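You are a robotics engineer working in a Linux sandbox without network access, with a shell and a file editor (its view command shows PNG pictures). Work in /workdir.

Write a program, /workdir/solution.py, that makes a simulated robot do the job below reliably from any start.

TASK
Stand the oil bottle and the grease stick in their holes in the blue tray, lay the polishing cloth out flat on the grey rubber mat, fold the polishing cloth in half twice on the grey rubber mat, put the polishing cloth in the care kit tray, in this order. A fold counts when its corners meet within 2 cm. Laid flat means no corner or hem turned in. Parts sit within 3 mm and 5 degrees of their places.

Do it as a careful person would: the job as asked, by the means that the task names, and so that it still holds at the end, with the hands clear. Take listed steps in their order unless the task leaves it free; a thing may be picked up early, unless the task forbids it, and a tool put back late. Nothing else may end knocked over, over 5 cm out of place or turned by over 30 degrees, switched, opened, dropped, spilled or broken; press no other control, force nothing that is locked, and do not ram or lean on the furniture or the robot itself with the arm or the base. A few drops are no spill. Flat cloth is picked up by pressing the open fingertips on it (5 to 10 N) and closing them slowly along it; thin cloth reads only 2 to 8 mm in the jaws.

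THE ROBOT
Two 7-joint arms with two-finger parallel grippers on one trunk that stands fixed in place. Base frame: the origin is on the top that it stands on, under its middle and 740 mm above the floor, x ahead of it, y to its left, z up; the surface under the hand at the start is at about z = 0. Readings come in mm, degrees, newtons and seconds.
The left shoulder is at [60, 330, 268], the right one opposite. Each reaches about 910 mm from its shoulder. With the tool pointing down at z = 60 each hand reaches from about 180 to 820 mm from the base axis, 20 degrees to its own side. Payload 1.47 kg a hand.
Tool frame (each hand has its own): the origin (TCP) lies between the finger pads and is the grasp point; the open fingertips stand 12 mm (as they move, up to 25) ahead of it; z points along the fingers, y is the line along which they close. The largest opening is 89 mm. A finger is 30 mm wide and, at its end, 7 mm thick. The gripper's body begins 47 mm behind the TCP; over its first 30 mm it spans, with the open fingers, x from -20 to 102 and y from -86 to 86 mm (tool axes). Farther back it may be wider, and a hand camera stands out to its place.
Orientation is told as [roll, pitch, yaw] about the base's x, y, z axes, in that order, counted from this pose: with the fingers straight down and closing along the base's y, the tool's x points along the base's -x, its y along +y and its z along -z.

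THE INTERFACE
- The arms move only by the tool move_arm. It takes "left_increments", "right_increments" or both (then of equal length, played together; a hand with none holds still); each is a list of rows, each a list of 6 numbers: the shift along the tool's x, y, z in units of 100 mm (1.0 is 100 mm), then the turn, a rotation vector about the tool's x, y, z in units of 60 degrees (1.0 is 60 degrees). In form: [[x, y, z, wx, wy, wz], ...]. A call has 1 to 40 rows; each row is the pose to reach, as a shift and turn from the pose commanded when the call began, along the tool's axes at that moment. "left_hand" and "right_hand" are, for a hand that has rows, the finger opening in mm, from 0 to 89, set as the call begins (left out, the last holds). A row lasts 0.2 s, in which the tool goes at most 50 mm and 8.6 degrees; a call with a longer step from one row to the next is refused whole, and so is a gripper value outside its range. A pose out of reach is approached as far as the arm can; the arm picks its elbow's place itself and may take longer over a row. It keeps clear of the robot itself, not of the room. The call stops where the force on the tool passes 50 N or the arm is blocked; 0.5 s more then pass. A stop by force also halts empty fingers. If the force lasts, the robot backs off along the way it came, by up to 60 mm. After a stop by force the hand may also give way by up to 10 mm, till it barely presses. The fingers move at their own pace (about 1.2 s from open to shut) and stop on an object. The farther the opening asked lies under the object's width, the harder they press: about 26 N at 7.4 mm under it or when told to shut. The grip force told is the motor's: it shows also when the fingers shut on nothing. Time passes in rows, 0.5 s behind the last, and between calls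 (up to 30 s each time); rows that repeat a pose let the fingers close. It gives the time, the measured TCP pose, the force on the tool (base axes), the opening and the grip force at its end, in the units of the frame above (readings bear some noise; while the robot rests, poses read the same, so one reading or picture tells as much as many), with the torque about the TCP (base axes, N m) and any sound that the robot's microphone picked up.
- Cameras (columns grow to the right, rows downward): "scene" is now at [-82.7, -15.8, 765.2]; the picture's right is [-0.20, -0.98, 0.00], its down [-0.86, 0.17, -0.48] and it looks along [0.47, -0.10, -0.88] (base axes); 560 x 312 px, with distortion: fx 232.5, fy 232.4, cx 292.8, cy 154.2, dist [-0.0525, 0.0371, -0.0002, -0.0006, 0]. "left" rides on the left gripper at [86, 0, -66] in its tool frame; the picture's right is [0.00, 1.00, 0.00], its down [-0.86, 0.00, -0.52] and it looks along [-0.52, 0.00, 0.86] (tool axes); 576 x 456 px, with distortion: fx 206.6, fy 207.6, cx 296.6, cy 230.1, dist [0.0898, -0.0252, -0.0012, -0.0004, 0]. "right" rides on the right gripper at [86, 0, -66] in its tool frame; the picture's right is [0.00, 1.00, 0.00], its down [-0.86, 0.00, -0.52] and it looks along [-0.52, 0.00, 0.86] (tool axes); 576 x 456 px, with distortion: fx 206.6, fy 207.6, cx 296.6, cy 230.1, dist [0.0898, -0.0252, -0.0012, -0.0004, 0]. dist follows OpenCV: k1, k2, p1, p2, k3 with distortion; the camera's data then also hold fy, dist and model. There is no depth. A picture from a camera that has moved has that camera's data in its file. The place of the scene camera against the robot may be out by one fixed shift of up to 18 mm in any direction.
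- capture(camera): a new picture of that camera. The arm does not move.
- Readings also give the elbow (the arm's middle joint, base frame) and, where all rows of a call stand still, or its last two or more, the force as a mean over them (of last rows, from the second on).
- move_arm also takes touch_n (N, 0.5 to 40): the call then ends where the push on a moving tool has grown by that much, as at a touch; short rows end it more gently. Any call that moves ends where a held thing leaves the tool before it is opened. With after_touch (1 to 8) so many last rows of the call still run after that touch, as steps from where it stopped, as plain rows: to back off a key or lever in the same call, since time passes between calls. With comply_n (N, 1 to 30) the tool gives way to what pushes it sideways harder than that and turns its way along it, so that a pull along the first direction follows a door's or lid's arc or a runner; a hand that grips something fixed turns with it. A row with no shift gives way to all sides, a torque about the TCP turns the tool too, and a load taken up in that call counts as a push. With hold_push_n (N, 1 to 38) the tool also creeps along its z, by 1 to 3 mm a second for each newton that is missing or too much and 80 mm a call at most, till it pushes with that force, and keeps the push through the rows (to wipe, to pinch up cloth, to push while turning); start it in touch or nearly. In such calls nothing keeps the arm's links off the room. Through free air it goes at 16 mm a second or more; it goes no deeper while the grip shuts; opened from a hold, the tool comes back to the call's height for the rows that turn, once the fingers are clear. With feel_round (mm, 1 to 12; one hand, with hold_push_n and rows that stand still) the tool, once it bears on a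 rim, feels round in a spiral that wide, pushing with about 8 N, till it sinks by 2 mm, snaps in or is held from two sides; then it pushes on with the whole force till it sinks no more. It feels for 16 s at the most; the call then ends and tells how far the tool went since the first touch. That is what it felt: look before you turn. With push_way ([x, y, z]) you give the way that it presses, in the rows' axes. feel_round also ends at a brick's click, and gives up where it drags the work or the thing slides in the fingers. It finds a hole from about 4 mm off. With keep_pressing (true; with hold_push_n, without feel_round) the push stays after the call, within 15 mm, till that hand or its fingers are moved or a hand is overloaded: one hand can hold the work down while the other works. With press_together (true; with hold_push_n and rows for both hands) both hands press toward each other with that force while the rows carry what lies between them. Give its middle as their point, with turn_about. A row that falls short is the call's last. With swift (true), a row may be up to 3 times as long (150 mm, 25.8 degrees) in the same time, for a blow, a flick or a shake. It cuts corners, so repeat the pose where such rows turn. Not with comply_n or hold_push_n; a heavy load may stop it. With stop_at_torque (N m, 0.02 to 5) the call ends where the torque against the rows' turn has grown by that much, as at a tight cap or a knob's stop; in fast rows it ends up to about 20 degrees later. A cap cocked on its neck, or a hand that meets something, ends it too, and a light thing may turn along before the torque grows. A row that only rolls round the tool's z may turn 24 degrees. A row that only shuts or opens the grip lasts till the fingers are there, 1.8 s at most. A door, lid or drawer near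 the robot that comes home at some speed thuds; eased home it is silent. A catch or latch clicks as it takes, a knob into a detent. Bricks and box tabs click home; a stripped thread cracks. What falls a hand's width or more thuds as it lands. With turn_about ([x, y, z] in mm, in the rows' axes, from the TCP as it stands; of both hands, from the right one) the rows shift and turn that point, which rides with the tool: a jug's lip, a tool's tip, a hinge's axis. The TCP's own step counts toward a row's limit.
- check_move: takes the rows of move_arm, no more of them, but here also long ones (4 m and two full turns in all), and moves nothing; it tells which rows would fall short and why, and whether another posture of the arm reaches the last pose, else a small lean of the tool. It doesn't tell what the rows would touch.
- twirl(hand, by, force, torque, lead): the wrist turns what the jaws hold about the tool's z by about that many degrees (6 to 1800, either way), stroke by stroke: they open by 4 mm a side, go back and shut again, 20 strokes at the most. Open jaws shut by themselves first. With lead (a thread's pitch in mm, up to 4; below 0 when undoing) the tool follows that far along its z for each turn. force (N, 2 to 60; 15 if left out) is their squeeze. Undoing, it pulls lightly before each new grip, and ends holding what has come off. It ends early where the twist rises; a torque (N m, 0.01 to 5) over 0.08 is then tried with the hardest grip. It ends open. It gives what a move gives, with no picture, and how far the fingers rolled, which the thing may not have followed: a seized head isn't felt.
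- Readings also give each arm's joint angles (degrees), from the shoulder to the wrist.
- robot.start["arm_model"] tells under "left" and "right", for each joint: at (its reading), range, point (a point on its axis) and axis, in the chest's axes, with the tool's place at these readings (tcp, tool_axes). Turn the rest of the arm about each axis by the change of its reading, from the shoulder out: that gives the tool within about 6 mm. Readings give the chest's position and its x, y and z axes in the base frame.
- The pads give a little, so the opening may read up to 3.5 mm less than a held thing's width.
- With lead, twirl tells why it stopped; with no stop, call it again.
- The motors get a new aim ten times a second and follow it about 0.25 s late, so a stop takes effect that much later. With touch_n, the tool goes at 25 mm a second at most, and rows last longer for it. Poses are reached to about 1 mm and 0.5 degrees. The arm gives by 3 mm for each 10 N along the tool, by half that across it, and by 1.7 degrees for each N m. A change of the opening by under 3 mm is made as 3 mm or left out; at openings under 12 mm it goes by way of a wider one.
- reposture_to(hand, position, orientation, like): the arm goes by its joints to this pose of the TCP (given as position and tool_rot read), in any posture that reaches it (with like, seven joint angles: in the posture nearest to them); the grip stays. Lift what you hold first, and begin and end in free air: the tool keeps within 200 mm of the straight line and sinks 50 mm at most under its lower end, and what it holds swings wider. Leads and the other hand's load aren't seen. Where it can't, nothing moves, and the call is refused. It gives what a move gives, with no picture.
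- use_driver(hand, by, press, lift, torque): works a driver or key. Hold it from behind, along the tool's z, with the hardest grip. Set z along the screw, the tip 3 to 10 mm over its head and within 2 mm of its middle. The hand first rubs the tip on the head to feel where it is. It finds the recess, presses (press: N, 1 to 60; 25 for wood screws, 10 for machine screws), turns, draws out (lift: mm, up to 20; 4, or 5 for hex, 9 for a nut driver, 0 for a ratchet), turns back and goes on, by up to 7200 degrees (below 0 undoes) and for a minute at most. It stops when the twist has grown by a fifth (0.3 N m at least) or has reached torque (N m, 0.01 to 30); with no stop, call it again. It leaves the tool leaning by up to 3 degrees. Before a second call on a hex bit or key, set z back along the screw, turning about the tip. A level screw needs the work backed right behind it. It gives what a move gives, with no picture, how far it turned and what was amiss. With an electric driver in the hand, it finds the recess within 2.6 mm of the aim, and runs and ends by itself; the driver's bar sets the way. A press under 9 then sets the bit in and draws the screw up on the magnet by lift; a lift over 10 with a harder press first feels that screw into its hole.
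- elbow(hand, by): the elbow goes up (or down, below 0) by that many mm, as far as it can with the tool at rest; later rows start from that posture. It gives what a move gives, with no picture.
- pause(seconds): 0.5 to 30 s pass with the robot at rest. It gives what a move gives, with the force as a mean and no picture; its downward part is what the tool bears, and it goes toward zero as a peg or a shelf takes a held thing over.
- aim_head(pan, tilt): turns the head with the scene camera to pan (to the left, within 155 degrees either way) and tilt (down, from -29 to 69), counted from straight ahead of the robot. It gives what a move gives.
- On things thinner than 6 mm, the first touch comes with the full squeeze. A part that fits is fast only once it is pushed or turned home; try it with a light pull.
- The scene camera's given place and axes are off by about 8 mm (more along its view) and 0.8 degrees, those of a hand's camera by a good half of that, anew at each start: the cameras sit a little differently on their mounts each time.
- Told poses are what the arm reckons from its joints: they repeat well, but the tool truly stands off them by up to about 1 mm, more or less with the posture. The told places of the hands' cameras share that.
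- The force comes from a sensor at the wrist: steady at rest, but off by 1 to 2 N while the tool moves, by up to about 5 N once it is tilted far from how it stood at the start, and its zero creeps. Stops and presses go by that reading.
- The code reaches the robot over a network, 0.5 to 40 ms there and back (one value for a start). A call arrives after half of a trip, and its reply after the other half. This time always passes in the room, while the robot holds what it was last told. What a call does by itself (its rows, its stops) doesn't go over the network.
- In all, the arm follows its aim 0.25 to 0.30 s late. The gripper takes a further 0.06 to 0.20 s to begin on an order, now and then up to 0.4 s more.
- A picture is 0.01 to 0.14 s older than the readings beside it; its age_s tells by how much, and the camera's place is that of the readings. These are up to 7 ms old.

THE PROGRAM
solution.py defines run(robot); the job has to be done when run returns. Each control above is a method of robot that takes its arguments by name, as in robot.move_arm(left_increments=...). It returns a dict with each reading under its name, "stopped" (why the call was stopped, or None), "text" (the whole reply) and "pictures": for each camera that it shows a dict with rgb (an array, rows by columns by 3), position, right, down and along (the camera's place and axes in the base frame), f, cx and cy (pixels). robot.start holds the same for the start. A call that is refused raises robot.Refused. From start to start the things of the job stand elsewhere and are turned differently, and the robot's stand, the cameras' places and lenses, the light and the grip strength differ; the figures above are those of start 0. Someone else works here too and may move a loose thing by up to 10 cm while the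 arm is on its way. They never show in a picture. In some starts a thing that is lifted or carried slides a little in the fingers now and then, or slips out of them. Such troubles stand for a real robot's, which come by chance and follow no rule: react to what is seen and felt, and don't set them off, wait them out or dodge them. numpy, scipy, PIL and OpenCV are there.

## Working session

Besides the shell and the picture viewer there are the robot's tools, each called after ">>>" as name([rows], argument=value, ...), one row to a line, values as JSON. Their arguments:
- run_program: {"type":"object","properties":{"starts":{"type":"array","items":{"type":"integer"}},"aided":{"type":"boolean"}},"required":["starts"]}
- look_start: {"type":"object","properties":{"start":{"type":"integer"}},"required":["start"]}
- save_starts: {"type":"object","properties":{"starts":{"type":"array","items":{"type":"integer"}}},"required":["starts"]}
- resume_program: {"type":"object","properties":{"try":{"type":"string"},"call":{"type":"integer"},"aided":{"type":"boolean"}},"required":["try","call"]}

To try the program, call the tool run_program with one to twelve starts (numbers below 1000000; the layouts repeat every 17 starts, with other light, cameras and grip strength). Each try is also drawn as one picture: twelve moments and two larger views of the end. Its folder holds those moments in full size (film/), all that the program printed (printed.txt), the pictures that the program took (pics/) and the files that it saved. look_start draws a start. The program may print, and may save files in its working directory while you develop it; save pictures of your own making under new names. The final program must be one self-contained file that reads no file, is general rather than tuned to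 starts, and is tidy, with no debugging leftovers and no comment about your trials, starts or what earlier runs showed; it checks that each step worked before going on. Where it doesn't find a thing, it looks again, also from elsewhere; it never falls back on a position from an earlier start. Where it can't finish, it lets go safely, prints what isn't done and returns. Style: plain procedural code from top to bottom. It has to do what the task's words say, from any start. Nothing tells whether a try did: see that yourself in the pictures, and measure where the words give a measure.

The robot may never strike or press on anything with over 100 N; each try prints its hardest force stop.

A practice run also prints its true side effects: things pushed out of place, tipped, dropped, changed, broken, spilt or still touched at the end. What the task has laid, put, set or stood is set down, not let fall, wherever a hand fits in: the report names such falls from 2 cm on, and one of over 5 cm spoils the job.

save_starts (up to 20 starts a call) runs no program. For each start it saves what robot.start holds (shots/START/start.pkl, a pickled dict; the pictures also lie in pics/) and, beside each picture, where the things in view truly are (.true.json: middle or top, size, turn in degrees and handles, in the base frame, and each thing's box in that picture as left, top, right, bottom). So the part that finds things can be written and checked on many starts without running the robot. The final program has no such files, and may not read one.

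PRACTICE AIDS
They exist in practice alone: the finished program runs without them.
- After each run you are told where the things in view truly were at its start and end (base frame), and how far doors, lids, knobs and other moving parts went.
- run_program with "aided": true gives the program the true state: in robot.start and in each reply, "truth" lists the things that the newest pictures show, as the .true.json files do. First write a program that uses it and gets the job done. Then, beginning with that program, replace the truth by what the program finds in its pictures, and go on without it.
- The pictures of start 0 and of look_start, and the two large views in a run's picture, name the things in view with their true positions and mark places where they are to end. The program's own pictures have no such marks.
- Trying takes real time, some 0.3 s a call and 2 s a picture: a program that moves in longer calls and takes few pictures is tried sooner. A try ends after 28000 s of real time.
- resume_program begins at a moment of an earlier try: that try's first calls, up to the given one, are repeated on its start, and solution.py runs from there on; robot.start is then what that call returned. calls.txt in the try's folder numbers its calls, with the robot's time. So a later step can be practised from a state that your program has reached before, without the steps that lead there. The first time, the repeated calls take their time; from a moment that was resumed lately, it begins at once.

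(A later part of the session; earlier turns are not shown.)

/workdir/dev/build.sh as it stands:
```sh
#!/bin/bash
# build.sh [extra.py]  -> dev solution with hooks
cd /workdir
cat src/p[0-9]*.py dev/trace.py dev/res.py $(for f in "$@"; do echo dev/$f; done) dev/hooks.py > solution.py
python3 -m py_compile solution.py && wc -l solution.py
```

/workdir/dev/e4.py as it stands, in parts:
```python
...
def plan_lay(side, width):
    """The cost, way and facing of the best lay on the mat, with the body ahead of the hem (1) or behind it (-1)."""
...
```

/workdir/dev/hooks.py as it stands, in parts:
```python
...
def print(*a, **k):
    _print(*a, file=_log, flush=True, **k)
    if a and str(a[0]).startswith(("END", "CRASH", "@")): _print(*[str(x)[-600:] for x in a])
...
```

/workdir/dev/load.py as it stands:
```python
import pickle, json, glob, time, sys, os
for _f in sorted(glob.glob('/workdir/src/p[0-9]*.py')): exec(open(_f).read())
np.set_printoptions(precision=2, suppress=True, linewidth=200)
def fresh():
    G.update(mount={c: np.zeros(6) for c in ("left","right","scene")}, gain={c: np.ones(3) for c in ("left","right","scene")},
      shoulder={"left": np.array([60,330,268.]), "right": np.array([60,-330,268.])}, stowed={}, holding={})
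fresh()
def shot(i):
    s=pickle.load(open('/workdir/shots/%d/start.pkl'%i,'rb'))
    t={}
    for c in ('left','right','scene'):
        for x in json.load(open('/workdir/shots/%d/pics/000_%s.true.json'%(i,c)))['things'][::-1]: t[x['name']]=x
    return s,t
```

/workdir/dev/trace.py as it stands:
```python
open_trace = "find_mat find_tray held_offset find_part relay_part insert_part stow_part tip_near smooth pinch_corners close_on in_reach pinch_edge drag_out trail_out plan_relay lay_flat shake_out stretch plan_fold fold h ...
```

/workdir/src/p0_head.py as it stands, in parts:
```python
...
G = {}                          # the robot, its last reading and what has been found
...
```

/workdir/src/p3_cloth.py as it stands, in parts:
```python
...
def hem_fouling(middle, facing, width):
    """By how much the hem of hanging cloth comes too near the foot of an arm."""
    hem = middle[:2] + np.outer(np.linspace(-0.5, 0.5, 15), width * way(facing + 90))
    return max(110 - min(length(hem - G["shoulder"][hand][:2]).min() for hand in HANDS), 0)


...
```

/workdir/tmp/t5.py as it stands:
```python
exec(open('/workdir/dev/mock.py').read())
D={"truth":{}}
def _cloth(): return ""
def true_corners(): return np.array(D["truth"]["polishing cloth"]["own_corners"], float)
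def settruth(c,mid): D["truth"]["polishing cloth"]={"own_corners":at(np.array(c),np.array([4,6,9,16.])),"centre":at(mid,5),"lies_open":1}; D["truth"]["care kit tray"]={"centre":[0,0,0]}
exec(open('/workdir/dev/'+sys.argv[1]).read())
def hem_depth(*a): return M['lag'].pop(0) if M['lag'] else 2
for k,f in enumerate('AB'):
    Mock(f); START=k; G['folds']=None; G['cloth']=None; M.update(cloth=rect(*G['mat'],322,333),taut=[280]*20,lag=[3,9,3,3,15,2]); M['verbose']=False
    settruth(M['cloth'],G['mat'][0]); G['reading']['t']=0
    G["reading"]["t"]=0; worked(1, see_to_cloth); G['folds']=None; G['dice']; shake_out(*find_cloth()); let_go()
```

```bash
cd /workdir; sed -i 's/draw_into_bay/draw_by_fold/' dev/trace.py; python3 tmp/t5.py x8.py 2>&1 | tail -50 | cut -c1-200; cat > tmp/t6.py <<'EOF'
exec(open('/workdir/dev/load.py').read())
for f in ('089_start37/v037','089_start44/v048','089_start39/v051'):
    d=pickle.load(open(glob.glob('/workdir/runs/'+f+'*.pkl')[0],'rb')); G.update(d['G']); G['reading']=d['reading']
    for side in (-1,1):
        T=time.time(); c,m,fa=plan_lay(side,275); print(f,side,'cost %.0f'%c,'start',m[0],'end',m[-1],'facing %.0f'%fa,'foul',hem_fouling(m[0],fa,330),'mat',G['mat'],'%.2fs'%(time.time()-T))
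EOF
python3 tmp/t6.py
```

```text
Traceback (most recent call last):
  File "/workdir/tmp/t5.py", line 1, in <module>
    exec(open('/workdir/dev/mock.py').read())
    ~~~~^^^^^^^^^^^^^^^^^^^^^^^^^^^^^^^^^^^^^
  File "<string>", line 72, in <module>
  File "<string>", line 54, in after
KeyError: 'draw_into_bay'
089_start37/v037 -1 cost 21 start [154.33 200.26 319.  ] end [454.33 200.53  27.  ] facing 0 foul 15.173851900622907 mat (array([294.83, 200.39]), np.float64(90.05041264164976)) 0.02s
089_start37/v037 1 cost 61 start [525.3  230.59 319.  ] end [165.3  230.27  27.  ] facing 0 foul 0 mat (array([294.83, 200.39]), np.float64(90.05041264164976)) 0.02s
089_start44/v048 -1 cost -77 start [ 328.09 -159.35  319.  ] end [583.1   94.76  27.  ] facing 45 foul 0 mat (array([491.36,   3.35]), np.float64(44.899192019822365)) 0.02s
089_start44/v048 1 cost -45 start [ 654.07 -159.92  319.  ] end [399.96  95.08  27.  ] facing -45 foul 0 mat (array([491.36,   3.35]), np.float64(44.899192019822365)) 0.02s
089_start39/v051 -1 cost -81 start [257.2  166.34 319.  ] end [511.98 -88.    27.  ] facing -45 foul 0 mat (array([420.33,   3.49]), np.float64(45.0489169018339)) 0.02s
089_start39/v051 1 cost -57 start [ 583.46 -159.35  319.  ] end [328.68  94.99  27.  ] facing -45 foul 0 mat (array([420.33,   3.49]), np.float64(45.0489169018339)) 0.02s
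```

```bash
cd /workdir; sed -n 45,80p dev/mock.py | cut -c1-260
```

```text
        ray = s.rays[camera] @ np.array([pic['right'], pic['down'], pic['along']])
        hit = np.array(pic['position'])[:2] + ray[..., :2] * ((4 - pic['position'][2]) / np.minimum(ray[..., 2:], -1e-3))
        rgb = np.zeros((H, W, 3), np.uint8) + np.uint8([35, 85, 70])
        rgb[beyond_mat(hit) < 0] = (130, 135, 140); rgb[beyond_tray(hit) < 0] = (20, 70, 150)
        poly = np.array(M['cloth'], float); poly = poly[::1 if area(poly) > 0 else -1]
        inside = np.all([(hit - a) @ ((b - a)[::-1] * (-1, 1)) > 0 for a, b in zip(poly, np.roll(poly, -1, 0))], 0)
        rgb[inside] = (190, 160, 40)
        return {'pictures': {camera: dict(pic, rgb=rgb)}}
def after(name, f):
    g = globals()[name]
    def w(*a, **k):
        out = g(*a, **k); f(out, *a); return out
    globals()[name] = w
def rect(middle, angle, a, b): return [middle + i * a / 2 * way(angle) + j * b / 2 * way(angle + 90) for i, j in ((1, 1), (-1, 1), (-1, -1), (1, -1))]
def _drag(out, hand):
    p = fingertips(hand)[:2]; e = unit(out - p); n = e[::-1] * (-1, 1)
    M['cloth'] = [p, p + 280 * e + 70 * n, p + 370 * e, p + 280 * e - 70 * n]
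def _trail(out, w):
    l, r = (fingertips(h)[:2] for h in HANDS); M['cloth'] = [l, r, r + 290 * out[1] + 150 * unit(l - r)]
after('drag_out', _drag); after('trail_out', _trail)
after('lay_flat', lambda *a: M.update(cloth=rect(*G['mat'], 330, 330)))

def press_on(hands): G["unloaded"] = {hand: load_of(hand) for hand in hands}
def in_reach(goals): return True
def hem_ahead(*a): return 0
def find_tray(): pass
after('fold', lambda out, n: M.update(cloth=rect(G['cloth'], bearing(G['body']), 165, 330 / n)))
after('draw_into_bay', lambda *a: M.update(cloth=rect(G['cloth'], bearing(G['body']), 165, 165)))
```

```bash
cd /workdir; sed -i "s/after('draw_into_bay'/after('draw_by_fold'/" dev/mock.py; python3 tmp/t5.py x8.py 2>&1 | tail -60 | cut -c1-200; dev/build.sh x8.py
```

```text
# FLAT? [329. 329. 329. 329.] mat -20 t0 
#c 1 f1(4,z6)
#c 2 f1(4,z9)
#c 3 f2(4,z16)
#c 0 f1(4,z4)
# FLAT sides [322. 333. 322. 333.] z [ 4.  6.  9. 16.] t0 
# FOLD1 T-B (322 out  86) zB 9 zT 6 | T-B (322 out -86) zB16 zT 4 t0 
# FOLD2 r35 ( 81 233 z 4) (-154  -3 z16) ( 73 -230 z 9) (309   5 z 6) max 463 t0 
#c BOT2~[463,463]
#c LAG[3,9]~[0,227]
# STROKED [[-5.0, 7.0]] ( 81 233 z 4) (-154  -3 z16) ( 73 -230 z 9) (309   5 z 6) max 463 t0 
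#c LAG[3,3]~[0,227]
# pinched g4.5 ( 81 233 z 4) (-154  -3 z16) ( 73 -230 z 9) (309   5 z 6) max 463 t0 
#c gap4.5
# DRAWN 59 ( 81 233 z 4) (-154  -3 z16) ( 74 -230 z 9) (309   6 z 6) max 463 t0 
#c BOT2~[463,463]
#c LAG[15,2]~[0,228]
# STROKED [[-17.0, 0.0]] ( 81 233 z 4) (-154  -3 z16) ( 74 -230 z 9) (309   6 z 6) max 463 t0 
#c LAG[2,2]~[0,228]
# pinched g4.5 ( 81 233 z 4) (-154  -3 z16) ( 74 -230 z 9) (309   6 z 6) max 463 t0 
#c gap4.5
# DRAWN 56 (-107 222 z 4) (-107 -111 z16) (215 -111 z 9) (215 222 z 6) max 463 t0 
#c BOT1~[322,333]
#c LAG[2,2]~[0,0]
# STOWED (-107 222 z 4) (-107 -111 z16) (215 -111 z 9) (215 222 z 6) max 463 t0 
Trouble: redo
# TOP PINCHED t0 
# shaken t0 
#c <12,12,12,8,8>
#c turns
#c P9/9=1.00
#c <12,12,12,8,8>
# FLAT? [333. 321. 333. 321.] mat -18 t0 
#c 1 f2(2,z6)
#c 2 f2(2,z9)
#c 3 f2(2,z16)
#c 0 f2(2,z4)
# FLAT sides [322. 333. 322. 333.] z [ 4.  6.  9. 16.] t0 
# FOLD1 T-B (322 out  86) zB 9 zT 6 | T-B (322 out -86) zB16 zT 4 t0 
# FOLD2 r42 ( 81 233 z 4) (-154  -3 z16) ( 73 -230 z 9) (309   5 z 6) max 463 t0 
#c BOT2~[463,463]
#c LAG[3,9]~[0,228]
# STROKED [[-5.0, 7.0]] ( 81 233 z 4) (-154  -3 z16) ( 73 -230 z 9) (309   5 z 6) max 463 t0 
#c LAG[3,3]~[0,228]
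# pinched g4.5 ( 81 233 z 4) (-154  -3 z16) ( 73 -230 z 9) (309   5 z 6) max 463 t0 
#c gap4.5
# DRAWN 59 ( 81 233 z 4) (-154  -3 z16) ( 74 -230 z 9) (309   6 z 6) max 463 t0 
#c BOT2~[463,463]
#c LAG[15,2]~[0,228]
# STROKED [[-17.0, 0.0]] ( 81 233 z 4) (-154  -3 z16) ( 74 -230 z 9) (309   6 z 6) max 463 t0 
#c LAG[2,2]~[0,228]
# pinched g4.5 ( 81 233 z 4) (-154  -3 z16) ( 74 -230 z 9) (309   6 z 6) max 463 t0 
#c gap4.5
# DRAWN 56 (-107 222 z 4) (-107 -111 z16) (215 -111 z 9) (215 222 z 6) max 463 t0 
#c BOT2~[322,333]
#c LAG[2,2]~[0,0]
# STOWED (-107 222 z 4) (-107 -111 z16) (215 -111 z 9) (215 222 z 6) max 463 t0 
Trouble: redo
# TOP PINCHED t0 
# shaken t0 
2178 solution.py
```

>>> run_program(starts=[53,54,55,56,57,58,59,60,61,62,63,71], aided=true)

```text
start 53: the program ran to its end; ended at 534 s after 325 calls; force stops 0; side effects: none; picture: runs/090_start53/film.png
truly, at the start (base frame, mm): rail oil bottle middle [335.0, -291.0, 47.0], turned 10.0 degrees; grease stick middle [269.0, -391.0, 32.0], turned 32.0 degrees; polishing cloth middle [149.0, -114.0, 21.0], its own corners [[71.0, -188.0, 1.0], [102.0, -72.0, 1.0], [257.0, -110.0, 4.0], [263.0, -213.0, 1.0]], 30% lying open; grey rubber mat top [421.0, 4.0, 3.0], turned 45.0 degrees; care kit tray top [696.0, 223.0, 4.0], turned 45.0 degrees
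truly, at the end (base frame, mm): rail oil bottle middle [272.0, -306.0, 47.0], turned -9.0 degrees; grease stick middle [269.0, -391.0, 32.0], turned 32.0 degrees; polishing cloth middle [692.0, 227.0, 8.0], its own corners [[583.0, 240.0, 5.0], [578.0, 231.0, 5.0], [577.0, 230.0, 10.0], [582.0, 229.0, 11.0]], 27% lying open; grey rubber mat top [421.0, 4.0, 3.0], turned 45.0 degrees; care kit tray top [696.0, 223.0, 4.0], turned 45.0 degrees; spare bearing bin middle [375.0, 644.0, 35.0], turned 47.0 degrees; ball bearing middle [314.0, 620.0, 11.0], turned 52.0 degrees; ball bearing middle [353.0, 665.0, 11.0], turned 46.0 degrees; ball bearing middle [392.0, 705.0, 11.0], turned 42.0 degrees; care kit tray middle [675.0, 244.0, 15.0], turned 45.0 degrees
END C [[583,240,5],[578,231,5],[577,230,10],[582,229,11]] top 19 open 0.27 r [ 272 -306   47] t0 g [ 269 -391   32] t0 real 1447

start 54: the program ran to its end; ended at 554 s after 339 calls; force stops 4, the hardest at 50 N; side effects: ck cloth is still touched; picture: runs/090_start54/film.png
truly, at the start (base frame, mm): rail oil bottle middle [364.0, -288.0, 47.0], turned 104.0 degrees; grease stick middle [426.0, -323.0, 32.0], turned -8.0 degrees; polishing cloth middle [202.0, -149.0, 17.0], its own corners [[175.0, -255.0, 1.0], [129.0, -136.0, 1.0], [291.0, -80.0, 1.0], [338.0, -200.0, 1.0]], 34% lying open; grey rubber mat top [295.0, 200.0, 3.0], turned 90.0 degrees; care kit tray top [335.0, 550.0, 4.0], turned 90.0 degrees; care kit tray middle [305.0, 550.0, 15.0], turned 90.0 degrees
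truly, at the end (base frame, mm): rail oil bottle middle [364.0, -288.0, 47.0], turned 104.0 degrees; grease stick middle [426.0, -323.0, 32.0], turned -8.0 degrees; polishing cloth middle [275.0, 181.0, 4.0], its own corners [[428.0, 2.0, 5.0], [451.0, 337.0, 6.0], [129.0, 348.0, 4.0], [137.0, 49.0, 5.0]], 97% lying open; grey rubber mat top [295.0, 200.0, 3.0], turned 90.0 degrees; care kit tray top [335.0, 550.0, 4.0], turned 90.0 degrees; care kit tray middle [305.0, 550.0, 15.0], turned 90.0 degrees; red tape gun middle [281.0, -764.0, 29.0], turned -170.0 degrees
END C [[428,2,5],[451,337,6],[129,348,4],[137,49,5]] top 16 open 0.97 r [ 364 -288   47] t0 g [ 426 -323   32] t0 real 1555

start 55: the program ran to its end; ended at 636 s after 372 calls; force stops 0; side effects: none; picture: runs/090_start55/film.png
truly, at the start (base frame, mm): rail oil bottle middle [424.0, -268.0, 47.0], turned 171.0 degrees; grease stick middle [254.0, -351.0, 32.0], turned 160.0 degrees; polishing cloth middle [186.0, -189.0, 21.0], its own corners [[85.0, -235.0, 1.0], [143.0, -126.0, 1.0], [287.0, -209.0, 1.0], [264.0, -322.0, 1.0]], 32% lying open; grey rubber mat top [491.0, 4.0, 3.0], turned 45.0 degrees; care kit tray top [767.0, 223.0, 4.0], turned 45.0 degrees; care kit tray middle [746.0, 244.0, 15.0], turned 45.0 degrees
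truly, at the end (base frame, mm): rail oil bottle middle [424.0, -268.0, 47.0], turned 171.0 degrees; grease stick middle [254.0, -351.0, 32.0], turned 160.0 degrees; polishing cloth middle [756.0, 215.0, 8.0], its own corners [[641.0, 206.0, 6.0], [641.0, 205.0, 8.0], [646.0, 220.0, 10.0], [645.0, 208.0, 5.0]], 26% lying open; grey rubber mat top [491.0, 4.0, 3.0], turned 45.0 degrees; care kit tray top [767.0, 223.0, 4.0], turned 45.0 degrees; ball bearing middle [385.0, 620.0, 11.0], turned 52.0 degrees; spare bearing bin middle [445.0, 644.0, 35.0], turned 47.0 degrees; ball bearing middle [469.0, 623.0, 11.0], turned 52.0 degrees; ball bearing middle [423.0, 665.0, 11.0], turned 46.0 degrees; ball bearing middle [506.0, 668.0, 11.0], turned 43.0 degrees; ball bearing middle [462.0, 705.0, 11.0], turned 42.0 degrees
END C [[641,206,6],[641,205,8],[646,220,10],[645,208,5]] top 23 open 0.26 r [ 424 -268   47] t0 g [ 254 -351   32] t0 real 1838

start 56: the program ran to its end; ended at 477 s after 286 calls; force stops 0; side effects: none; picture: runs/090_start56/film.png
truly, at the start (base frame, mm): rail oil bottle middle [328.0, -231.0, 47.0], turned 63.0 degrees; grease stick middle [249.0, -431.0, 32.0], turned 11.0 degrees; polishing cloth middle [151.0, -128.0, 20.0], its own corners [[69.0, -194.0, 1.0], [106.0, -78.0, 1.0], [282.0, -141.0, 6.0], [219.0, -255.0, 1.0]], 30% lying open; grey rubber mat top [421.0, 4.0, 3.0], turned 45.0 degrees; care kit tray top [696.0, 223.0, 4.0], turned 45.0 degrees; care kit tray middle [675.0, 244.0, 15.0], turned 45.0 degrees
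truly, at the end (base frame, mm): rail oil bottle middle [265.0, -254.0, 15.0], turned 106.0 degrees; grease stick middle [249.0, -431.0, 32.0], turned 11.0 degrees; polishing cloth middle [695.0, 224.0, 10.0], its own corners [[581.0, 226.0, 9.0], [582.0, 228.0, 7.0], [587.0, 231.0, 5.0], [585.0, 225.0, 18.0]], 25% lying open; grey rubber mat top [421.0, 4.0, 3.0], turned 45.0 degrees; care kit tray top [696.0, 223.0, 4.0], turned 45.0 degrees; ball bearing middle [398.0, 623.0, 11.0], turned 52.0 degrees; spare bearing bin middle [375.0, 644.0, 35.0], turned 47.0 degrees; ball bearing middle [314.0, 620.0, 11.0], turned 52.0 degrees; ball bearing middle [435.0, 668.0, 11.0], turned 43.0 degrees; ball bearing middle [353.0, 665.0, 11.0], turned 46.0 degrees; ball bearing middle [392.0, 705.0, 11.0], turned 42.0 degrees; care kit tray middle [675.0, 244.0, 15.0], turned 45.0 degrees
END C [[581,226,9],[582,228,7],[587,231,5],[585,225,18]] top 38 open 0.25 r [ 265 -254   15] t91 g [ 249 -431   32] t0 real 1422

start 57: the program ran to its end; ended at 603 s after 328 calls; force stops 0; side effects: none; picture: runs/090_start57/film.png
truly, at the start (base frame, mm): rail oil bottle middle [393.0, -293.0, 47.0], turned 39.0 degrees; grease stick middle [324.0, -353.0, 32.0], turned 163.0 degrees; polishing cloth middle [208.0, -165.0, 19.0], its own corners [[120.0, -215.0, 1.0], [166.0, -111.0, 1.0], [317.0, -199.0, 1.0], [258.0, -293.0, 1.0]], 30% lying open; grey rubber mat top [491.0, 4.0, 3.0], turned 45.0 degrees; care kit tray top [767.0, 223.0, 4.0], turned 45.0 degrees
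truly, at the end (base frame, mm): rail oil bottle middle [393.0, -293.0, 47.0], turned 39.0 degrees; grease stick middle [324.0, -353.0, 32.0], turned 163.0 degrees; polishing cloth middle [752.0, 218.0, 9.0], its own corners [[638.0, 208.0, 6.0], [637.0, 210.0, 13.0], [637.0, 213.0, 12.0], [657.0, 243.0, 9.0]], 27% lying open; grey rubber mat top [491.0, 4.0, 3.0], turned 45.0 degrees; care kit tray top [767.0, 223.0, 4.0], turned 45.0 degrees; spare bearing bin middle [445.0, 644.0, 35.0], turned 47.0 degrees; ball bearing middle [469.0, 623.0, 11.0], turned 52.0 degrees; ball bearing middle [423.0, 665.0, 11.0], turned 46.0 degrees; ball bearing middle [506.0, 668.0, 11.0], turned 43.0 degrees; ball bearing middle [462.0, 705.0, 11.0], turned 42.0 degrees
END C [[638,208,6],[637,210,13],[637,213,12],[657,243,9]] top 30 open 0.27 r [ 393 -293   47] t0 g [ 324 -353   32] t0 real 1613

start 58: the program ran to its end; ended at 614 s after 347 calls; force stops 1, the hardest at 50 N; side effects: none; picture: runs/090_start58/film.png
truly, at the start (base frame, mm): rail oil bottle middle [389.0, -267.0, 47.0], turned 133.0 degrees; grease stick middle [273.0, -380.0, 32.0], turned -116.0 degrees; polishing cloth middle [200.0, -181.0, 23.0], its own corners [[94.0, -222.0, 1.0], [164.0, -114.0, 1.0], [308.0, -204.0, 1.0], [315.0, -289.0, 1.0]], 29% lying open; grey rubber mat top [491.0, 4.0, 3.0], turned 45.0 degrees; care kit tray top [767.0, 223.0, 4.0], turned 45.0 degrees
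truly, at the end (base frame, mm): rail oil bottle middle [389.0, -267.0, 47.0], turned 133.0 degrees; grease stick middle [273.0, -380.0, 32.0], turned -116.0 degrees; polishing cloth middle [783.0, 238.0, 9.0], its own corners [[677.0, 240.0, 7.0], [671.0, 218.0, 5.0], [669.0, 220.0, 15.0], [676.0, 239.0, 5.0]], 26% lying open; grey rubber mat top [491.0, 4.0, 3.0], turned 45.0 degrees; care kit tray top [767.0, 223.0, 4.0], turned 45.0 degrees; ball bearing middle [385.0, 620.0, 11.0], turned 52.0 degrees; spare bearing bin middle [445.0, 644.0, 35.0], turned 47.0 degrees; ball bearing middle [469.0, 623.0, 11.0], turned 52.0 degrees; ball bearing middle [423.0, 665.0, 11.0], turned 46.0 degrees; ball bearing middle [506.0, 668.0, 11.0], turned 43.0 degrees; ball bearing middle [462.0, 705.0, 11.0], turned 42.0 degrees
END C [[677,240,7],[671,218,5],[669,220,15],[676,239,5]] top 28 open 0.26 r [ 389 -267   47] t0 g [ 273 -380   32] t0 real 1981

start 59: the program ran to its end; ended at 860 s after 499 calls; force stops 0; side effects: none; picture: runs/090_start59/film.png
truly, at the start (base frame, mm): rail oil bottle middle [296.0, -363.0, 47.0], turned -149.0 degrees; grease stick middle [366.0, -320.0, 32.0], turned -125.0 degrees; polishing cloth middle [203.0, -164.0, 20.0], its own corners [[122.0, -221.0, 1.0], [141.0, -112.0, 1.0], [316.0, -171.0, 1.0], [338.0, -253.0, 1.0]], 29% lying open; grey rubber mat top [491.0, 4.0, 3.0], turned 45.0 degrees; care kit tray top [767.0, 223.0, 4.0], turned 45.0 degrees
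truly, at the end (base frame, mm): rail oil bottle middle [296.0, -363.0, 47.0], turned -149.0 degrees; grease stick middle [366.0, -320.0, 32.0], turned -125.0 degrees; polishing cloth middle [770.0, 222.0, 8.0], its own corners [[657.0, 204.0, 14.0], [667.0, 204.0, 19.0], [658.0, 209.0, 8.0], [658.0, 204.0, 9.0]], 26% lying open; grey rubber mat top [491.0, 4.0, 3.0], turned 45.0 degrees; care kit tray top [767.0, 223.0, 4.0], turned 45.0 degrees; spare bearing bin middle [445.0, 644.0, 35.0], turned 47.0 degrees; ball bearing middle [469.0, 623.0, 11.0], turned 52.0 degrees; ball bearing middle [423.0, 665.0, 11.0], turned 46.0 degrees; ball bearing middle [506.0, 668.0, 11.0], turned 43.0 degrees; ball bearing middle [462.0, 705.0, 11.0], turned 42.0 degrees
END C [[657,204,14],[667,204,19],[658,209,8],[658,204,9]] top 25 open 0.26 r [ 296 -363   47] t0 g [ 366 -320   32] t0 real 2520

start 60: the program ran to its end; ended at 532 s after 274 calls; force stops 0; side effects: none; picture: runs/090_start60/film.png
truly, at the start (base frame, mm): rail oil bottle middle [381.0, -262.0, 47.0], turned 49.0 degrees; grease stick middle [341.0, -375.0, 32.0], turned 75.0 degrees; polishing cloth middle [222.0, -111.0, 23.0], its own corners [[154.0, -186.0, 1.0], [157.0, -67.0, 1.0], [311.0, -87.0, 4.0], [229.0, -199.0, 4.0]], 29% lying open; grey rubber mat top [491.0, 4.0, 3.0], turned 45.0 degrees; care kit tray top [767.0, 223.0, 4.0], turned 45.0 degrees
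truly, at the end (base frame, mm): rail oil bottle middle [381.0, -262.0, 47.0], turned 49.0 degrees; grease stick middle [341.0, -375.0, 32.0], turned 75.0 degrees; polishing cloth middle [497.0, 85.0, 6.0], its own corners [[718.0, 10.0, 4.0], [521.0, 212.0, 4.0], [255.0, 28.0, 17.0], [501.0, 244.0, 14.0]], 52% lying open; grey rubber mat top [491.0, 4.0, 3.0], turned 45.0 degrees; care kit tray top [767.0, 223.0, 4.0], turned 45.0 degrees; ball bearing middle [428.0, 582.0, 11.0], turned 51.0 degrees; ball bearing middle [385.0, 620.0, 11.0], turned 52.0 degrees; spare bearing bin middle [445.0, 644.0, 35.0], turned 47.0 degrees; ball bearing middle [469.0, 623.0, 11.0], turned 52.0 degrees; ball bearing middle [423.0, 665.0, 11.0], turned 46.0 degrees; ball bearing middle [506.0, 668.0, 11.0], turned 43.0 degrees; ball bearing middle [462.0, 705.0, 11.0], turned 42.0 degrees
END C [[718,10,4],[521,212,4],[255,28,17],[501,244,14]] top 24 open 0.52 r [ 381 -262   47] t0 g [ 341 -375   32] t0 real 1591

start 61: the program ran to its end; ended at 1017 s after 584 calls; force stops 0; side effects: none; picture: runs/090_start61/film.png
truly, at the start (base frame, mm): rail oil bottle middle [284.0, -412.0, 47.0], turned 117.0 degrees; grease stick middle [319.0, -365.0, 32.0], turned -125.0 degrees; polishing cloth middle [210.0, -163.0, 17.0], its own corners [[133.0, -238.0, 1.0], [137.0, -117.0, 1.0], [326.0, -133.0, 3.0], [357.0, -206.0, 1.0]], 31% lying open; grey rubber mat top [491.0, 4.0, 3.0], turned 45.0 degrees; care kit tray top [767.0, 223.0, 4.0], turned 45.0 degrees
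truly, at the end (base frame, mm): rail oil bottle middle [284.0, -412.0, 47.0], turned 117.0 degrees; grease stick middle [319.0, -365.0, 32.0], turned -125.0 degrees; polishing cloth middle [774.0, 231.0, 8.0], its own corners [[662.0, 240.0, 26.0], [661.0, 219.0, 13.0], [663.0, 230.0, 6.0], [665.0, 232.0, 5.0]], 27% lying open; grey rubber mat top [491.0, 4.0, 3.0], turned 45.0 degrees; care kit tray top [767.0, 223.0, 4.0], turned 45.0 degrees; ball bearing middle [385.0, 620.0, 11.0], turned 52.0 degrees; spare bearing bin middle [445.0, 644.0, 35.0], turned 47.0 degrees; ball bearing middle [469.0, 623.0, 11.0], turned 52.0 degrees; ball bearing middle [423.0, 665.0, 11.0], turned 46.0 degrees; ball bearing middle [506.0, 668.0, 11.0], turned 43.0 degrees; ball bearing middle [462.0, 705.0, 11.0], turned 42.0 degrees
END C [[662,240,26],[661,219,13],[663,230,6],[665,232,5]] top 27 open 0.27 r [ 284 -412   47] t0 g [ 319 -365   32] t0 real 3012

start 62: the program ran to its end; ended at 899 s after 499 calls; force stops 0; side effects: none; picture: runs/090_start62/film.png
truly, at the start (base frame, mm): rail oil bottle middle [264.0, -402.0, 47.0], turned -178.0 degrees; grease stick middle [375.0, -309.0, 32.0], turned 38.0 degrees; polishing cloth middle [234.0, -154.0, 18.0], its own corners [[162.0, -225.0, 1.0], [171.0, -105.0, 2.0], [330.0, -138.0, 4.0], [355.0, -232.0, 1.0]], 28% lying open; grey rubber mat top [491.0, 4.0, 3.0], turned 45.0 degrees; care kit tray top [767.0, 223.0, 4.0], turned 45.0 degrees; care kit tray middle [746.0, 244.0, 15.0], turned 45.0 degrees
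truly, at the end (base frame, mm): rail oil bottle middle [264.0, -402.0, 47.0], turned -178.0 degrees; grease stick middle [375.0, -309.0, 32.0], turned 38.0 degrees; polishing cloth middle [777.0, 228.0, 9.0], its own corners [[672.0, 227.0, 5.0], [666.0, 211.0, 11.0], [661.0, 211.0, 13.0], [669.0, 210.0, 13.0]], 26% lying open; grey rubber mat top [491.0, 4.0, 3.0], turned 45.0 degrees; care kit tray top [767.0, 223.0, 4.0], turned 45.0 degrees; spare bearing bin middle [445.0, 644.0, 35.0], turned 47.0 degrees; ball bearing middle [469.0, 623.0, 11.0], turned 52.0 degrees; ball bearing middle [423.0, 665.0, 11.0], turned 46.0 degrees; ball bearing middle [506.0, 668.0, 11.0], turned 43.0 degrees; ball bearing middle [462.0, 705.0, 11.0], turned 42.0 degrees
solution.py:2052: RuntimeWarning: invalid value encountered in arccos
  G["roll"] = np.degrees(np.arccos(stations[-1][1][2, 2]))
END C [[672,227,5],[666,211,11],[661,211,13],[669,210,13]] top 31 open 0.26 r [ 264 -402   47] t0 g [ 375 -309   32] t0 real 2634

start 63: the program ran to its end; ended at 481 s after 290 calls; force stops 0; side effects: none; picture: runs/090_start63/film.png
truly, at the start (base frame, mm): rail oil bottle middle [208.0, -389.0, 47.0], turned -156.0 degrees; grease stick middle [276.0, -384.0, 32.0], turned 138.0 degrees; polishing cloth middle [232.0, -144.0, 20.0], its own corners [[158.0, -224.0, 1.0], [161.0, -102.0, 3.0], [328.0, -138.0, 4.0], [303.0, -259.0, 1.0]], 32% lying open; grey rubber mat top [491.0, 4.0, 3.0], turned 45.0 degrees; care kit tray top [767.0, 223.0, 4.0], turned 45.0 degrees; care kit tray middle [746.0, 244.0, 15.0], turned 45.0 degrees
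truly, at the end (base frame, mm): rail oil bottle middle [208.0, -389.0, 47.0], turned -156.0 degrees; grease stick middle [276.0, -384.0, 32.0], turned 138.0 degrees; polishing cloth middle [755.0, 215.0, 8.0], its own corners [[639.0, 203.0, 5.0], [643.0, 197.0, 7.0], [649.0, 234.0, 13.0], [645.0, 209.0, 5.0]], 27% lying open; grey rubber mat top [491.0, 4.0, 3.0], turned 45.0 degrees; care kit tray top [767.0, 223.0, 4.0], turned 45.0 degrees; spare bearing bin middle [445.0, 644.0, 35.0], turned 47.0 degrees; ball bearing middle [469.0, 623.0, 11.0], turned 52.0 degrees; ball bearing middle [423.0, 665.0, 11.0], turned 46.0 degrees; ball bearing middle [506.0, 668.0, 11.0], turned 43.0 degrees; ball bearing middle [462.0, 705.0, 11.0], turned 42.0 degrees
END C [[639,203,5],[643,197,7],[649,234,13],[645,209,5]] top 26 open 0.27 r [ 208 -389   47] t0 g [ 276 -384   32] t0 real 1346

start 71: the program ran to its end; ended at 526 s after 297 calls; force stops 0; side effects: none; picture: runs/090_start71/film.png
truly, at the start (base frame, mm): rail oil bottle middle [364.0, -288.0, 47.0], turned 104.0 degrees; grease stick middle [426.0, -323.0, 32.0], turned -8.0 degrees; polishing cloth middle [202.0, -149.0, 17.0], its own corners [[175.0, -255.0, 1.0], [129.0, -136.0, 1.0], [291.0, -80.0, 1.0], [338.0, -200.0, 1.0]], 34% lying open; grey rubber mat top [295.0, 200.0, 3.0], turned 90.0 degrees; care kit tray top [335.0, 550.0, 4.0], turned 90.0 degrees
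truly, at the end (base frame, mm): rail oil bottle middle [364.0, -288.0, 47.0], turned 104.0 degrees; grease stick middle [426.0, -323.0, 32.0], turned -8.0 degrees; polishing cloth middle [341.0, 217.0, 8.0], its own corners [[510.0, 55.0, 4.0], [225.0, 65.0, 15.0], [171.0, 357.0, 6.0], [473.0, 377.0, 8.0]], 88% lying open; grey rubber mat top [295.0, 200.0, 3.0], turned 90.0 degrees; care kit tray top [335.0, 550.0, 4.0], turned 90.0 degrees; care kit tray middle [305.0, 550.0, 15.0], turned 90.0 degrees; red tape gun middle [281.0, -764.0, 29.0], turned -170.0 degrees
END C [[510,55,4],[225,65,15],[171,357,6],[473,377,8]] top 41 open 0.88 r [ 364 -288   47] t0 g [ 426 -323   32] t0 real 1528
```

```bash
cd /workdir; for s in runs/090_start*; do echo == $s; grep "^# \(FOLD1\|FOLD2\|STROKED\|DRAWN\|STOWED\|pinched\|FLAT sides\|TOP\|STOP\)\|#c LAG\|#c BOT\|#c REJECT\|#c gap\|^Trouble\|^While\|^Giving" $s/log.txt | sed 's/ C \[\[.*//' | cut -c1-210 | awk '/^#c/{printf " %s", $2; next}{printf "\n%s", $0}'; echo; done
```

```text
== runs/090_start53

# FLAT sides [330. 326. 335. 332.] z [ 4. 14.  4.  1.] t352
# FOLD1 T-B ( -1 out   2) zB 4 zT 5 | T-B (  4 out  -6) zB 4 zT 4 t388
# FOLD2 r42 ( -9   2 z 5) (  4  -2 z 4) (  5   1 z 9) ( -8  -3 z11) max 15 t434 BOT16~[14,4] LAG[14,0]~[13,5]
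# STROKED [[-16.0, 0.0]] (-10   2 z 4) (  3  -2 z 4) (  6   0 z 7) (  3  -4 z 9) max 16 t459 LAG[3,2]~[3,6]
# pinched g4.8 (-12   2 z 4) (  4  -2 z 4) (  7   0 z 7) (  4  -4 z 9) max 19 t489 gap4.0
# DRAWN 59 ( -8   2 z 4) (  3  -2 z 4) (  5  -1 z 9) ( -0  -4 z10) max 14 t495 BOT11~[13,4] LAG[3,0]~[5,6]
# pinched g6.8 ( -9   2 z 4) (  3  -2 z 4) (  5  -0 z 8) (  0  -3 z10) max 15 t517 gap6.0
# DRAWN 56 ( -7   2 z 5) (  3  -1 z 5) (  4  -1 z10) (  1  -5 z11) max 13 t526 BOT8~[11,3] LAG[0,0]~[3,7]
# STOWED ( -7   2 z 5) (  3  -1 z 5) (  4  -1 z10) (  1  -5 z11) max 13 t532
== runs/090_start54

# STOP stopped in row 5 (left hand): the force on the tool passed its limit at 50 N (the readings are from after the stop); the [39.0, -9.0, 25.1, 166.6, 10.1, 21.6, -33.6] [21.9, 41.4, 27.8, 97.6, -25.0, 47.1,
# STOP stopped in row 5 (left hand): the force on the tool passed its limit at 50 N (the readings are from after the stop); the [38.9, -8.8, 25.2, 166.4, 9.9, 21.7, -33.4] [22.0, 41.5, 27.8, 97.4, -25.0, 47.3, 
# STOP stopped in row 3 (left hand): the force on the tool passed its limit at 50 N (the readings are from after the stop); the [38.9, -8.9, 25.2, 166.5, 10.0, 21.7, -33.5] [22.0, 41.6, 27.7, 97.3, -25.0, 47.3,
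Trouble: the fingertips met nothing to press on
Trouble: the left hand lost its hold
Trouble: the left hand lost its hold
# STOP stopped in row 2 (left hand): the arm was blocked (hand on the robot's body); the commanded pose is now the measured one [-8.2, -30.3, 5.9, 170.9, 2.9, 69.6, 38.3] [0.8, 8.2, 73.6, 141.5, -13.4, 36.9, 13
Trouble: the arm was stopped: stopped in row 2 (left hand): the arm was blocked (hand on the robot's body); the commanded pose is now the measured one
# STOP stopped in row 6 (left hand): the force on the tool passed its limit at 50 N (the readings are from after the stop); the [32.5, -13.8, 41.4, 168.6, 23.2, 23.7, 4.7] [-40.7, -19.8, 13.4, 124.3, 4.8, 75.0,
Giving up: the cloth would not lie flat
== runs/090_start55

# FLAT sides [326. 332. 337. 334.] z [ 4. 13.  4.  4.] t413
# FOLD1 T-B (  4 out  -1) zB 4 zT 4 | T-B (  2 out  -1) zB 6 zT 6 t453
# FOLD2 r42 ( -6  -2 z 4) (  1  -1 z 5) (  4   2 z 5) ( -6   2 z 9) max 11 t501 BOT16~[10,4] LAG[12,0]~[10,0]
# STROKED [[-14.0, 0.0]] ( -7  -2 z 4) (  1  -1 z 5) (  5   2 z 5) (  4   0 z 9) max 13 t528 LAG[5,0]~[1,2]
# pinched g11.2 ( -7  -1 z 4) (  1  -0 z 5) (  6   2 z 4) (  4   1 z 9) max 13 t570 gap10.0
# DRAWN 59 ( -4  -1 z 4) (  1  -1 z 5) (  3   1 z 6) ( -2   0 z 9) max 8 t575 BOT9~[7,2] LAG[4,0]~[5,1]
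# pinched g12.0 ( -5  -1 z 4) (  1  -1 z 5) (  3   1 z 6) ( -2   1 z 9) max 8 t617 gap11.5
# DRAWN 56 ( -3  -1 z 5) (  1   1 z 6) (  2   0 z 8) (-12   7 z10) max 16 t626 BOT10~[5,8] LAG[17,0]~[15,0] REJECT15
# STOWED ( -3  -1 z 5) (  1   1 z 6) (  2   0 z 8) (-12   7 z10) max 16 t632
== runs/090_start56

# FLAT sides [330. 332. 337. 336.] z [ 5. 17.  5. 12.] t290
# FOLD1 T-B ( -1 out  -5) zB 4 zT14 | T-B (  3 out   3) zB 4 zT 8 t328
# FOLD2 r42 ( -6  -1 z 4) (  0   2 z 6) (  5  -0 z 7) ( -5  -1 z17) max 14 t375 BOT13~[11,3] LAG[8,4]~[10,3]
# STROKED [[-10.0, 1.0]] ( -6  -1 z 4) ( -0   2 z 6) (  7  -0 z 7) ( -0  -2 z17) max 14 t399 LAG[0,3]~[7,4]
# pinched g12.5 ( -9  -0 z 4) (  2   1 z 5) (  8  -1 z 5) (  3  -3 z17) max 18 t431 gap11.9
# DRAWN 59 ( -9  -0 z 4) (  1   1 z 6) (  7  -1 z 7) (  2  -3 z17) max 17 t436 BOT10~[16,2] LAG[0,0]~[5,4]
# pinched g5.2 ( -9  -1 z 4) (  1   1 z 6) (  7  -0 z 7) (  2  -4 z17) max 17 t460 gap4.9
# DRAWN 56 ( -4  -1 z 5) (  1   1 z 7) (  3   0 z 9) (  1  -4 z18) max 14 t468 BOT9~[8,1] LAG[1,0]~[2,4]
# STOWED ( -4  -1 z 5) (  1   1 z 7) (  3   0 z 9) (  1  -4 z18) max 14 t474
== runs/090_start57

Trouble: the right hand fell short of its aim
# FLAT sides [328. 337. 334. 329.] z [8. 4. 4. 4.] t368
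# FOLD1 T-B (  1 out  16) zB 7 zT 6 | T-B ( 17 out -15) zB 4 zT 4 t412
# FOLD2 r42 (-31   1 z 5) ( 15  -1 z 5) ( 15   0 z12) ( 13  -9 z 9) max 47 t462 BOT14~[46,2] LAG[5,10]~[2,11]
# STROKED [[-7.0, 9.0]] (-32   1 z 4) ( 15  -1 z 5) ( 16   1 z 9) ( 16  -0 z11) max 49 t485 LAG[4,0]~[0,2]
# pinched g8.0 (-33  -0 z 4) ( 15  -1 z 5) ( 18   2 z 8) ( 20  -0 z 9) max 53 t526 gap4.8
# DRAWN 59 (-23   1 z 5) ( 11  -2 z 5) ( 12   1 z 8) ( 14  -1 z 8) max 37 t532 BOT6~[37,4] LAG[0,1]~[0,3]
# pinched g12.5 (-26   1 z 4) (  9  -2 z 4) ( 16   1 z 7) ( 18  -0 z 8) max 44 t582 gap12.0
# DRAWN 56 (-25   7 z 9) ( 13  -4 z 6) ( 12  -2 z13) ( 10  -0 z12) max 40 t591 BOT18~[38,11] REJECT13 LAG[6,7]~[3,7]
# STOWED (-25   7 z 9) ( 13  -4 z 6) ( 12  -2 z13) ( 10  -0 z12) max 40 t599
== runs/090_start58

Trouble: the left hand lost its hold
# STOP stopped in row 2 (right hand): the force on the tool passed its limit at 50 N (the readings are from after the stop); th [33.4, -11.4, 6.8, 163.0, 2.3, 28.3, -124.5] [17.1, -10.0, 14.5, 169.0, 18.5, 21.2
# FLAT sides [327. 333. 332. 335.] z [ 4.  8. 10.  4.] t408
# FOLD1 T-B (  4 out  -5) zB 4 zT17 | T-B (  2 out  -2) zB 7 zT 8 t445
# FOLD2 r35 ( -5   3 z 4) (  0   4 z 5) (  4  -8 z 6) (-16   4 z17) max 26 t492 BOT10~[9,12] LAG[0,1]~[20,0]
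# pinched g5.7 ( -6   4 z 4) (  1   4 z 5) (  6  -8 z 7) (-10   3 z17) max 22 t536 gap3.1
# DRAWN 59 ( -1   4 z 4) ( -2   4 z 6) (  3  -7 z 7) (-16   5 z17) max 25 t541 BOT12~[5,12] LAG[24,0]~[19,0]
# STROKED [[-22.0, -1.0]] ( -9   6 z 4) ( -5   4 z 5) ( 13 -10 z 4) ( -2   4 z17) max 27 t567 LAG[16,0]~[15,2] REJECT16
# pinched g8.1 ( -8   6 z 4) ( -5   4 z 5) ( 14 -10 z 4) ( -1   3 z18) max 27 t594 gap8.1
# DRAWN 56 ( -6   4 z 5) ( -7   4 z 7) ( 13  -8 z 5) ( 13  -5 z15) max 23 t604 BOT10~[20,11] LAG[5,1]~[0,6]
# STOWED ( -6   4 z 5) ( -7   4 z 7) ( 13  -8 z 5) ( 13  -5 z15) max 23 t610
== runs/090_start59

Trouble: no corner of the cloth was seen
# FLAT sides [335. 336. 332. 332.] z [ 4. 10.  4. 10.] t616
# FOLD1 T-B (  0 out  -4) zB 6 zT11 | T-B (  4 out   1) zB 4 zT 6 t654
# FOLD2 r35 ( -5  -2 z 4) (  1  -1 z 5) (  3   2 z11) ( -6  -4 z16) max 13 t701 BOT13~[8,4] LAG[10,6]~[9,6]
# STROKED [[-12.0, 3.0]] ( -5  -2 z 4) (  1  -1 z 5) (  5   2 z11) (  1  -2 z15) max 13 t725 LAG[8,2]~[4,4]
# pinched g6.8 ( -7  -1 z 4) (  2  -1 z 5) (  5   2 z11) (  2  -2 z15) max 14 t765 gap4.8
# DRAWN 59 ( -3   1 z 6) (  1  -1 z 7) (  1  -1 z14) ( -9  -9 z18) max 17 t771 BOT7~[4,2] LAG[8,7]~[11,10]
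# STROKED [[-11.0, 4.0]] ( -3   1 z 6) (  2  -1 z 7) (  2  -1 z13) ( -3  -5 z18) max 13 t801 LAG[2,5]~[5,6]
# pinched g10.0 ( -4   1 z 7) (  1  -1 z 8) (  2  -1 z13) ( -2  -6 z18) max 13 t839 gap9.6
# DRAWN 56 ( -3   2 z 8) (  1  -1 z 9) (  2  -1 z14) ( -5  -8 z19) max 15 t849 BOT7~[4,4] LAG[6,7]~[6,10]
# STOWED ( -3   2 z 8) (  1  -1 z 9) (  2  -1 z14) ( -5  -8 z19) max 15 t856
== runs/090_start60

# FLAT sides [334. 333. 332. 334.] z [9. 9. 4. 5.] t206
# FOLD1 T-B (  7 out  -3) zB 4 zT11 | T-B (  0 out   0) zB 6 zT 8 t244
# FOLD2 r35 ( -9  -0 z 4) (  4   3 z 5) (  5  -2 z 7) ( -6  -1 z14) max 14 t293 BOT19~[14,5] LAG[13,1]~[11,4]
# STROKED [[-15.0, 0.0]] ( -9  -0 z 4) (  4   3 z 5) (  5  -2 z 7) (  4  -2 z16) max 18 t319 LAG[5,5]~[1,5]
# pinched g6.8 (-11  -0 z 4) (  4   3 z 4) (  6  -2 z 5) (  5  -1 z14) max 19 t360 gap4.5
# DRAWN 59 (-11  -2 z 4) (  5   4 z 4) (  7  -1 z 5) (  5   1 z14) max 19 t366 BOT7~[18,6] LAG[0,0]~[2,3]
Trouble: the cloth does not lie as it should
# TOP PINCHED t410
Giving up: the cloth would not lie flat
== runs/090_start61

# FLAT sides [334. 335. 334. 335.] z [6. 4. 4. 4.] t205
# FOLD1 T-B (  6 out  -4) zB 4 zT 4 | T-B ( -1 out   3) zB 9 zT11 t242
# FOLD2 r35 ( -6  -3 z 4) (  2  -1 z 4) (  4   4 z 6) ( -3  -4 z 9) max 12 t290 BOT13~[10,7] LAG[6,8]~[7,8]
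# STROKED [[-9.0, 6.0]] ( -6  -3 z 4) (  2  -1 z 4) (  4   4 z 6) (  0  -1 z 9) max 12 t313 LAG[8,4]~[4,5]
# pinched g6.4 ( -7  -2 z 4) (  2  -1 z 4) (  5   4 z 6) (  0  -1 z 8) max 14 t353 gap6.0
# DRAWN 59 ( -6  -2 z 4) (  2  -1 z 4) (  3   2 z 7) ( -2  -2 z 9) max 10 t358 BOT9~[9,4] LAG[0,6]~[5,4]
# pinched g12.7 ( -6  -2 z 4) (  1  -1 z 4) (  4   2 z 7) ( -2  -2 z10) max 11 t382 gap12.3
# DRAWN 56 ( -7  -0 z 5) (  2  -0 z 5) (  5   1 z 8) (-14   2 z12) max 19 t392 BOT10~[11,3] LAG[18,1]~[18,0] REJECT15
# STOWED ( -7  -0 z 5) (  2  -0 z 5) (  5   1 z 8) (-14   2 z12) max 19 t398
Trouble: redo
# TOP PINCHED t416
Trouble: the right hand lost its hold
# FLAT sides [333. 334. 333. 334.] z [10. 10.  4.  4.] t792
# FOLD1 T-B (  7 out  -4) zB11 zT18 | T-B (  3 out   2) zB 8 zT 9 t829
# FOLD2 r35 ( -7   2 z 5) (  2   1 z 4) (  5  -3 z15) ( -6   6 z22) max 20 t877 BOT16~[12,9] LAG[9,0]~[11,0]
# STROKED [[-11.0, -0.0]] ( -7   2 z 5) (  3   1 z 4) (  5  -3 z14) (  2   2 z22) max 19 t902 LAG[5,0]~[3,0]
# pinched g12.3 (-11   3 z 7) (  1   1 z 4) ( 10  -3 z10) (  7   1 z20) max 22 t943 gap12.0
# DRAWN 59 ( -6   2 z 5) (  2   1 z 4) (  4  -3 z16) (-23  14 z19) max 32 t949 BOT23~[10,17] REJECT19 LAG[27,0]~[27,0]
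# STROKED [[-22.0, -1.0]] (-10   4 z 5) ( -0   1 z 4) ( 10  -5 z10) ( -7  11 z22) max 26 t969 LAG[12,0]~[17,0]
# pinched g6.4 (-11   4 z 5) ( -1   2 z 4) ( 12  -6 z 8) ( -6  11 z23) max 29 t997 gap4.0
# DRAWN 56 ( -5   2 z 5) ( -2   2 z 6) (  7  -4 z13) ( -8  10 z26) max 25 t1007 BOT17~[12,14] REJECT13 LAG[15,0]~[16,0] REJECT15
# STOWED ( -5   2 z 5) ( -2   2 z 6) (  7  -4 z13) ( -8  10 z26) max 25 t1013
== runs/090_start62

# FLAT sides [331. 335. 336. 338.] z [ 4. 14.  4.  4.] t349
# FOLD1 T-B (  8 out  -2) zB 4 zT 4 | T-B (  1 out  -1) zB 8 zT17 t392
# FOLD2 r35 (-10   6 z 4) (  3   4 z 4) (  8 -10 z10) (  2  -9 z10) max 25 t440 BOT14~[18,16] LAG[9,16]~[6,15]
# STROKED [[-11.0, 14.0]] (-11   6 z 4) (  2   4 z 4) (  8  -9 z 9) (  2   2 z 8) max 25 t464 LAG[5,0]~[6,4]
Trouble: the cloth does not lie as it should
# TOP PINCHED t506
# FLAT sides [332. 331. 331. 328.] z [ 4. 10.  4.  4.] t668
# FOLD1 T-B (  4 out  -8) zB 8 zT 7 | T-B (  4 out   3) zB 4 zT 4 t713
# FOLD2 r35 (-13   1 z 4) (  5  -2 z10) (  8   1 z13) (-11  -2 z 9) max 23 t763 BOT22~[21,3] REJECT19 LAG[19,1]~[19,3]
# STROKED [[-21.0, 0.0]] (-14   1 z 4) (  4  -1 z 8) ( 10   0 z12) (  6  -5 z12) max 25 t787 LAG[10,6]~[4,6]
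# pinched g3.5 (-18   2 z 4) (  5  -2 z 7) ( 12   1 z10) (  8  -5 z11) max 31 t824 gap3.1
# DRAWN 59 (-14   2 z 4) (  5  -2 z10) (  9  -0 z13) ( -2  -5 z11) max 25 t830 BOT14~[23,4] LAG[12,1]~[11,7]
# STROKED [[-14.0, -0.0]] (-16   2 z 4) (  4  -1 z 7) ( 12  -1 z10) (  7  -6 z11) max 29 t849 LAG[2,2]~[5,8]
# pinched g4.7 (-17   3 z 4) (  4  -1 z 6) ( 12  -1 z 9) (  7  -6 z11) max 30 t878 gap3.9
# DRAWN 56 (-12   4 z 5) (  4  -4 z11) (  8   0 z13) (  3  -6 z13) max 21 t888 BOT15~[19,7] REJECT13 LAG[8,6]~[4,8]
# STOWED (-12   4 z 5) (  4  -4 z11) (  8   0 z13) (  3  -6 z13) max 21 t895
== runs/090_start63

# FLAT sides [335. 333. 336. 334.] z [ 4. 13.  4.  4.] t263
# FOLD1 T-B (  3 out  -2) zB 4 zT 4 | T-B (  2 out  -1) zB 7 zT 9 t304
# FOLD2 r35 ( -6  -0 z 4) (  2   1 z 4) (  3  -0 z 5) ( -2  -0 z12) max 9 t352 BOT12~[9,1] LAG[6,3]~[5,1]
# STROKED [[-8.0, 1.0]] ( -6  -0 z 4) (  2   1 z 4) (  4  -1 z 5) (  3  -1 z10) max 11 t376 LAG[2,2]~[1,2]
# pinched g12.5 (-10   0 z 4) (  1   0 z 4) (  8  -1 z 4) (  7  -1 z10) max 18 t408 gap12.5
# DRAWN 59 ( -5   2 z 4) (  2   1 z 4) (  3  -3 z 6) (-11   3 z14) max 18 t413 BOT12~[8,6] LAG[16,0]~[14,0]
# STROKED [[-18.0, -1.0]] ( -6   1 z 4) (  2   1 z 4) (  4  -2 z 5) (  3   1 z10) max 11 t432 LAG[0,0]~[1,1]
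# pinched g12.7 ( -7   2 z 4) (  1   1 z 4) (  6  -3 z 5) (  3   0 z11) max 13 t460 gap12.5
# DRAWN 56 ( -6   2 z 5) (  2   2 z 5) (  4  -5 z 7) (-27  17 z13) max 38 t469 BOT16~[10,22] REJECT13 LAG[34,0]~[32,0] REJECT15
# STOWED ( -6   2 z 5) (  2   2 z 5) (  4  -5 z 7) (-27  17 z13) max 38 t477
== runs/090_start71

Trouble: the fingertips met nothing to press on
# TOP PINCHED t118
Trouble: the right hand lost its hold
Trouble: the left hand lost its hold
Giving up: the cloth would not lie flat
```

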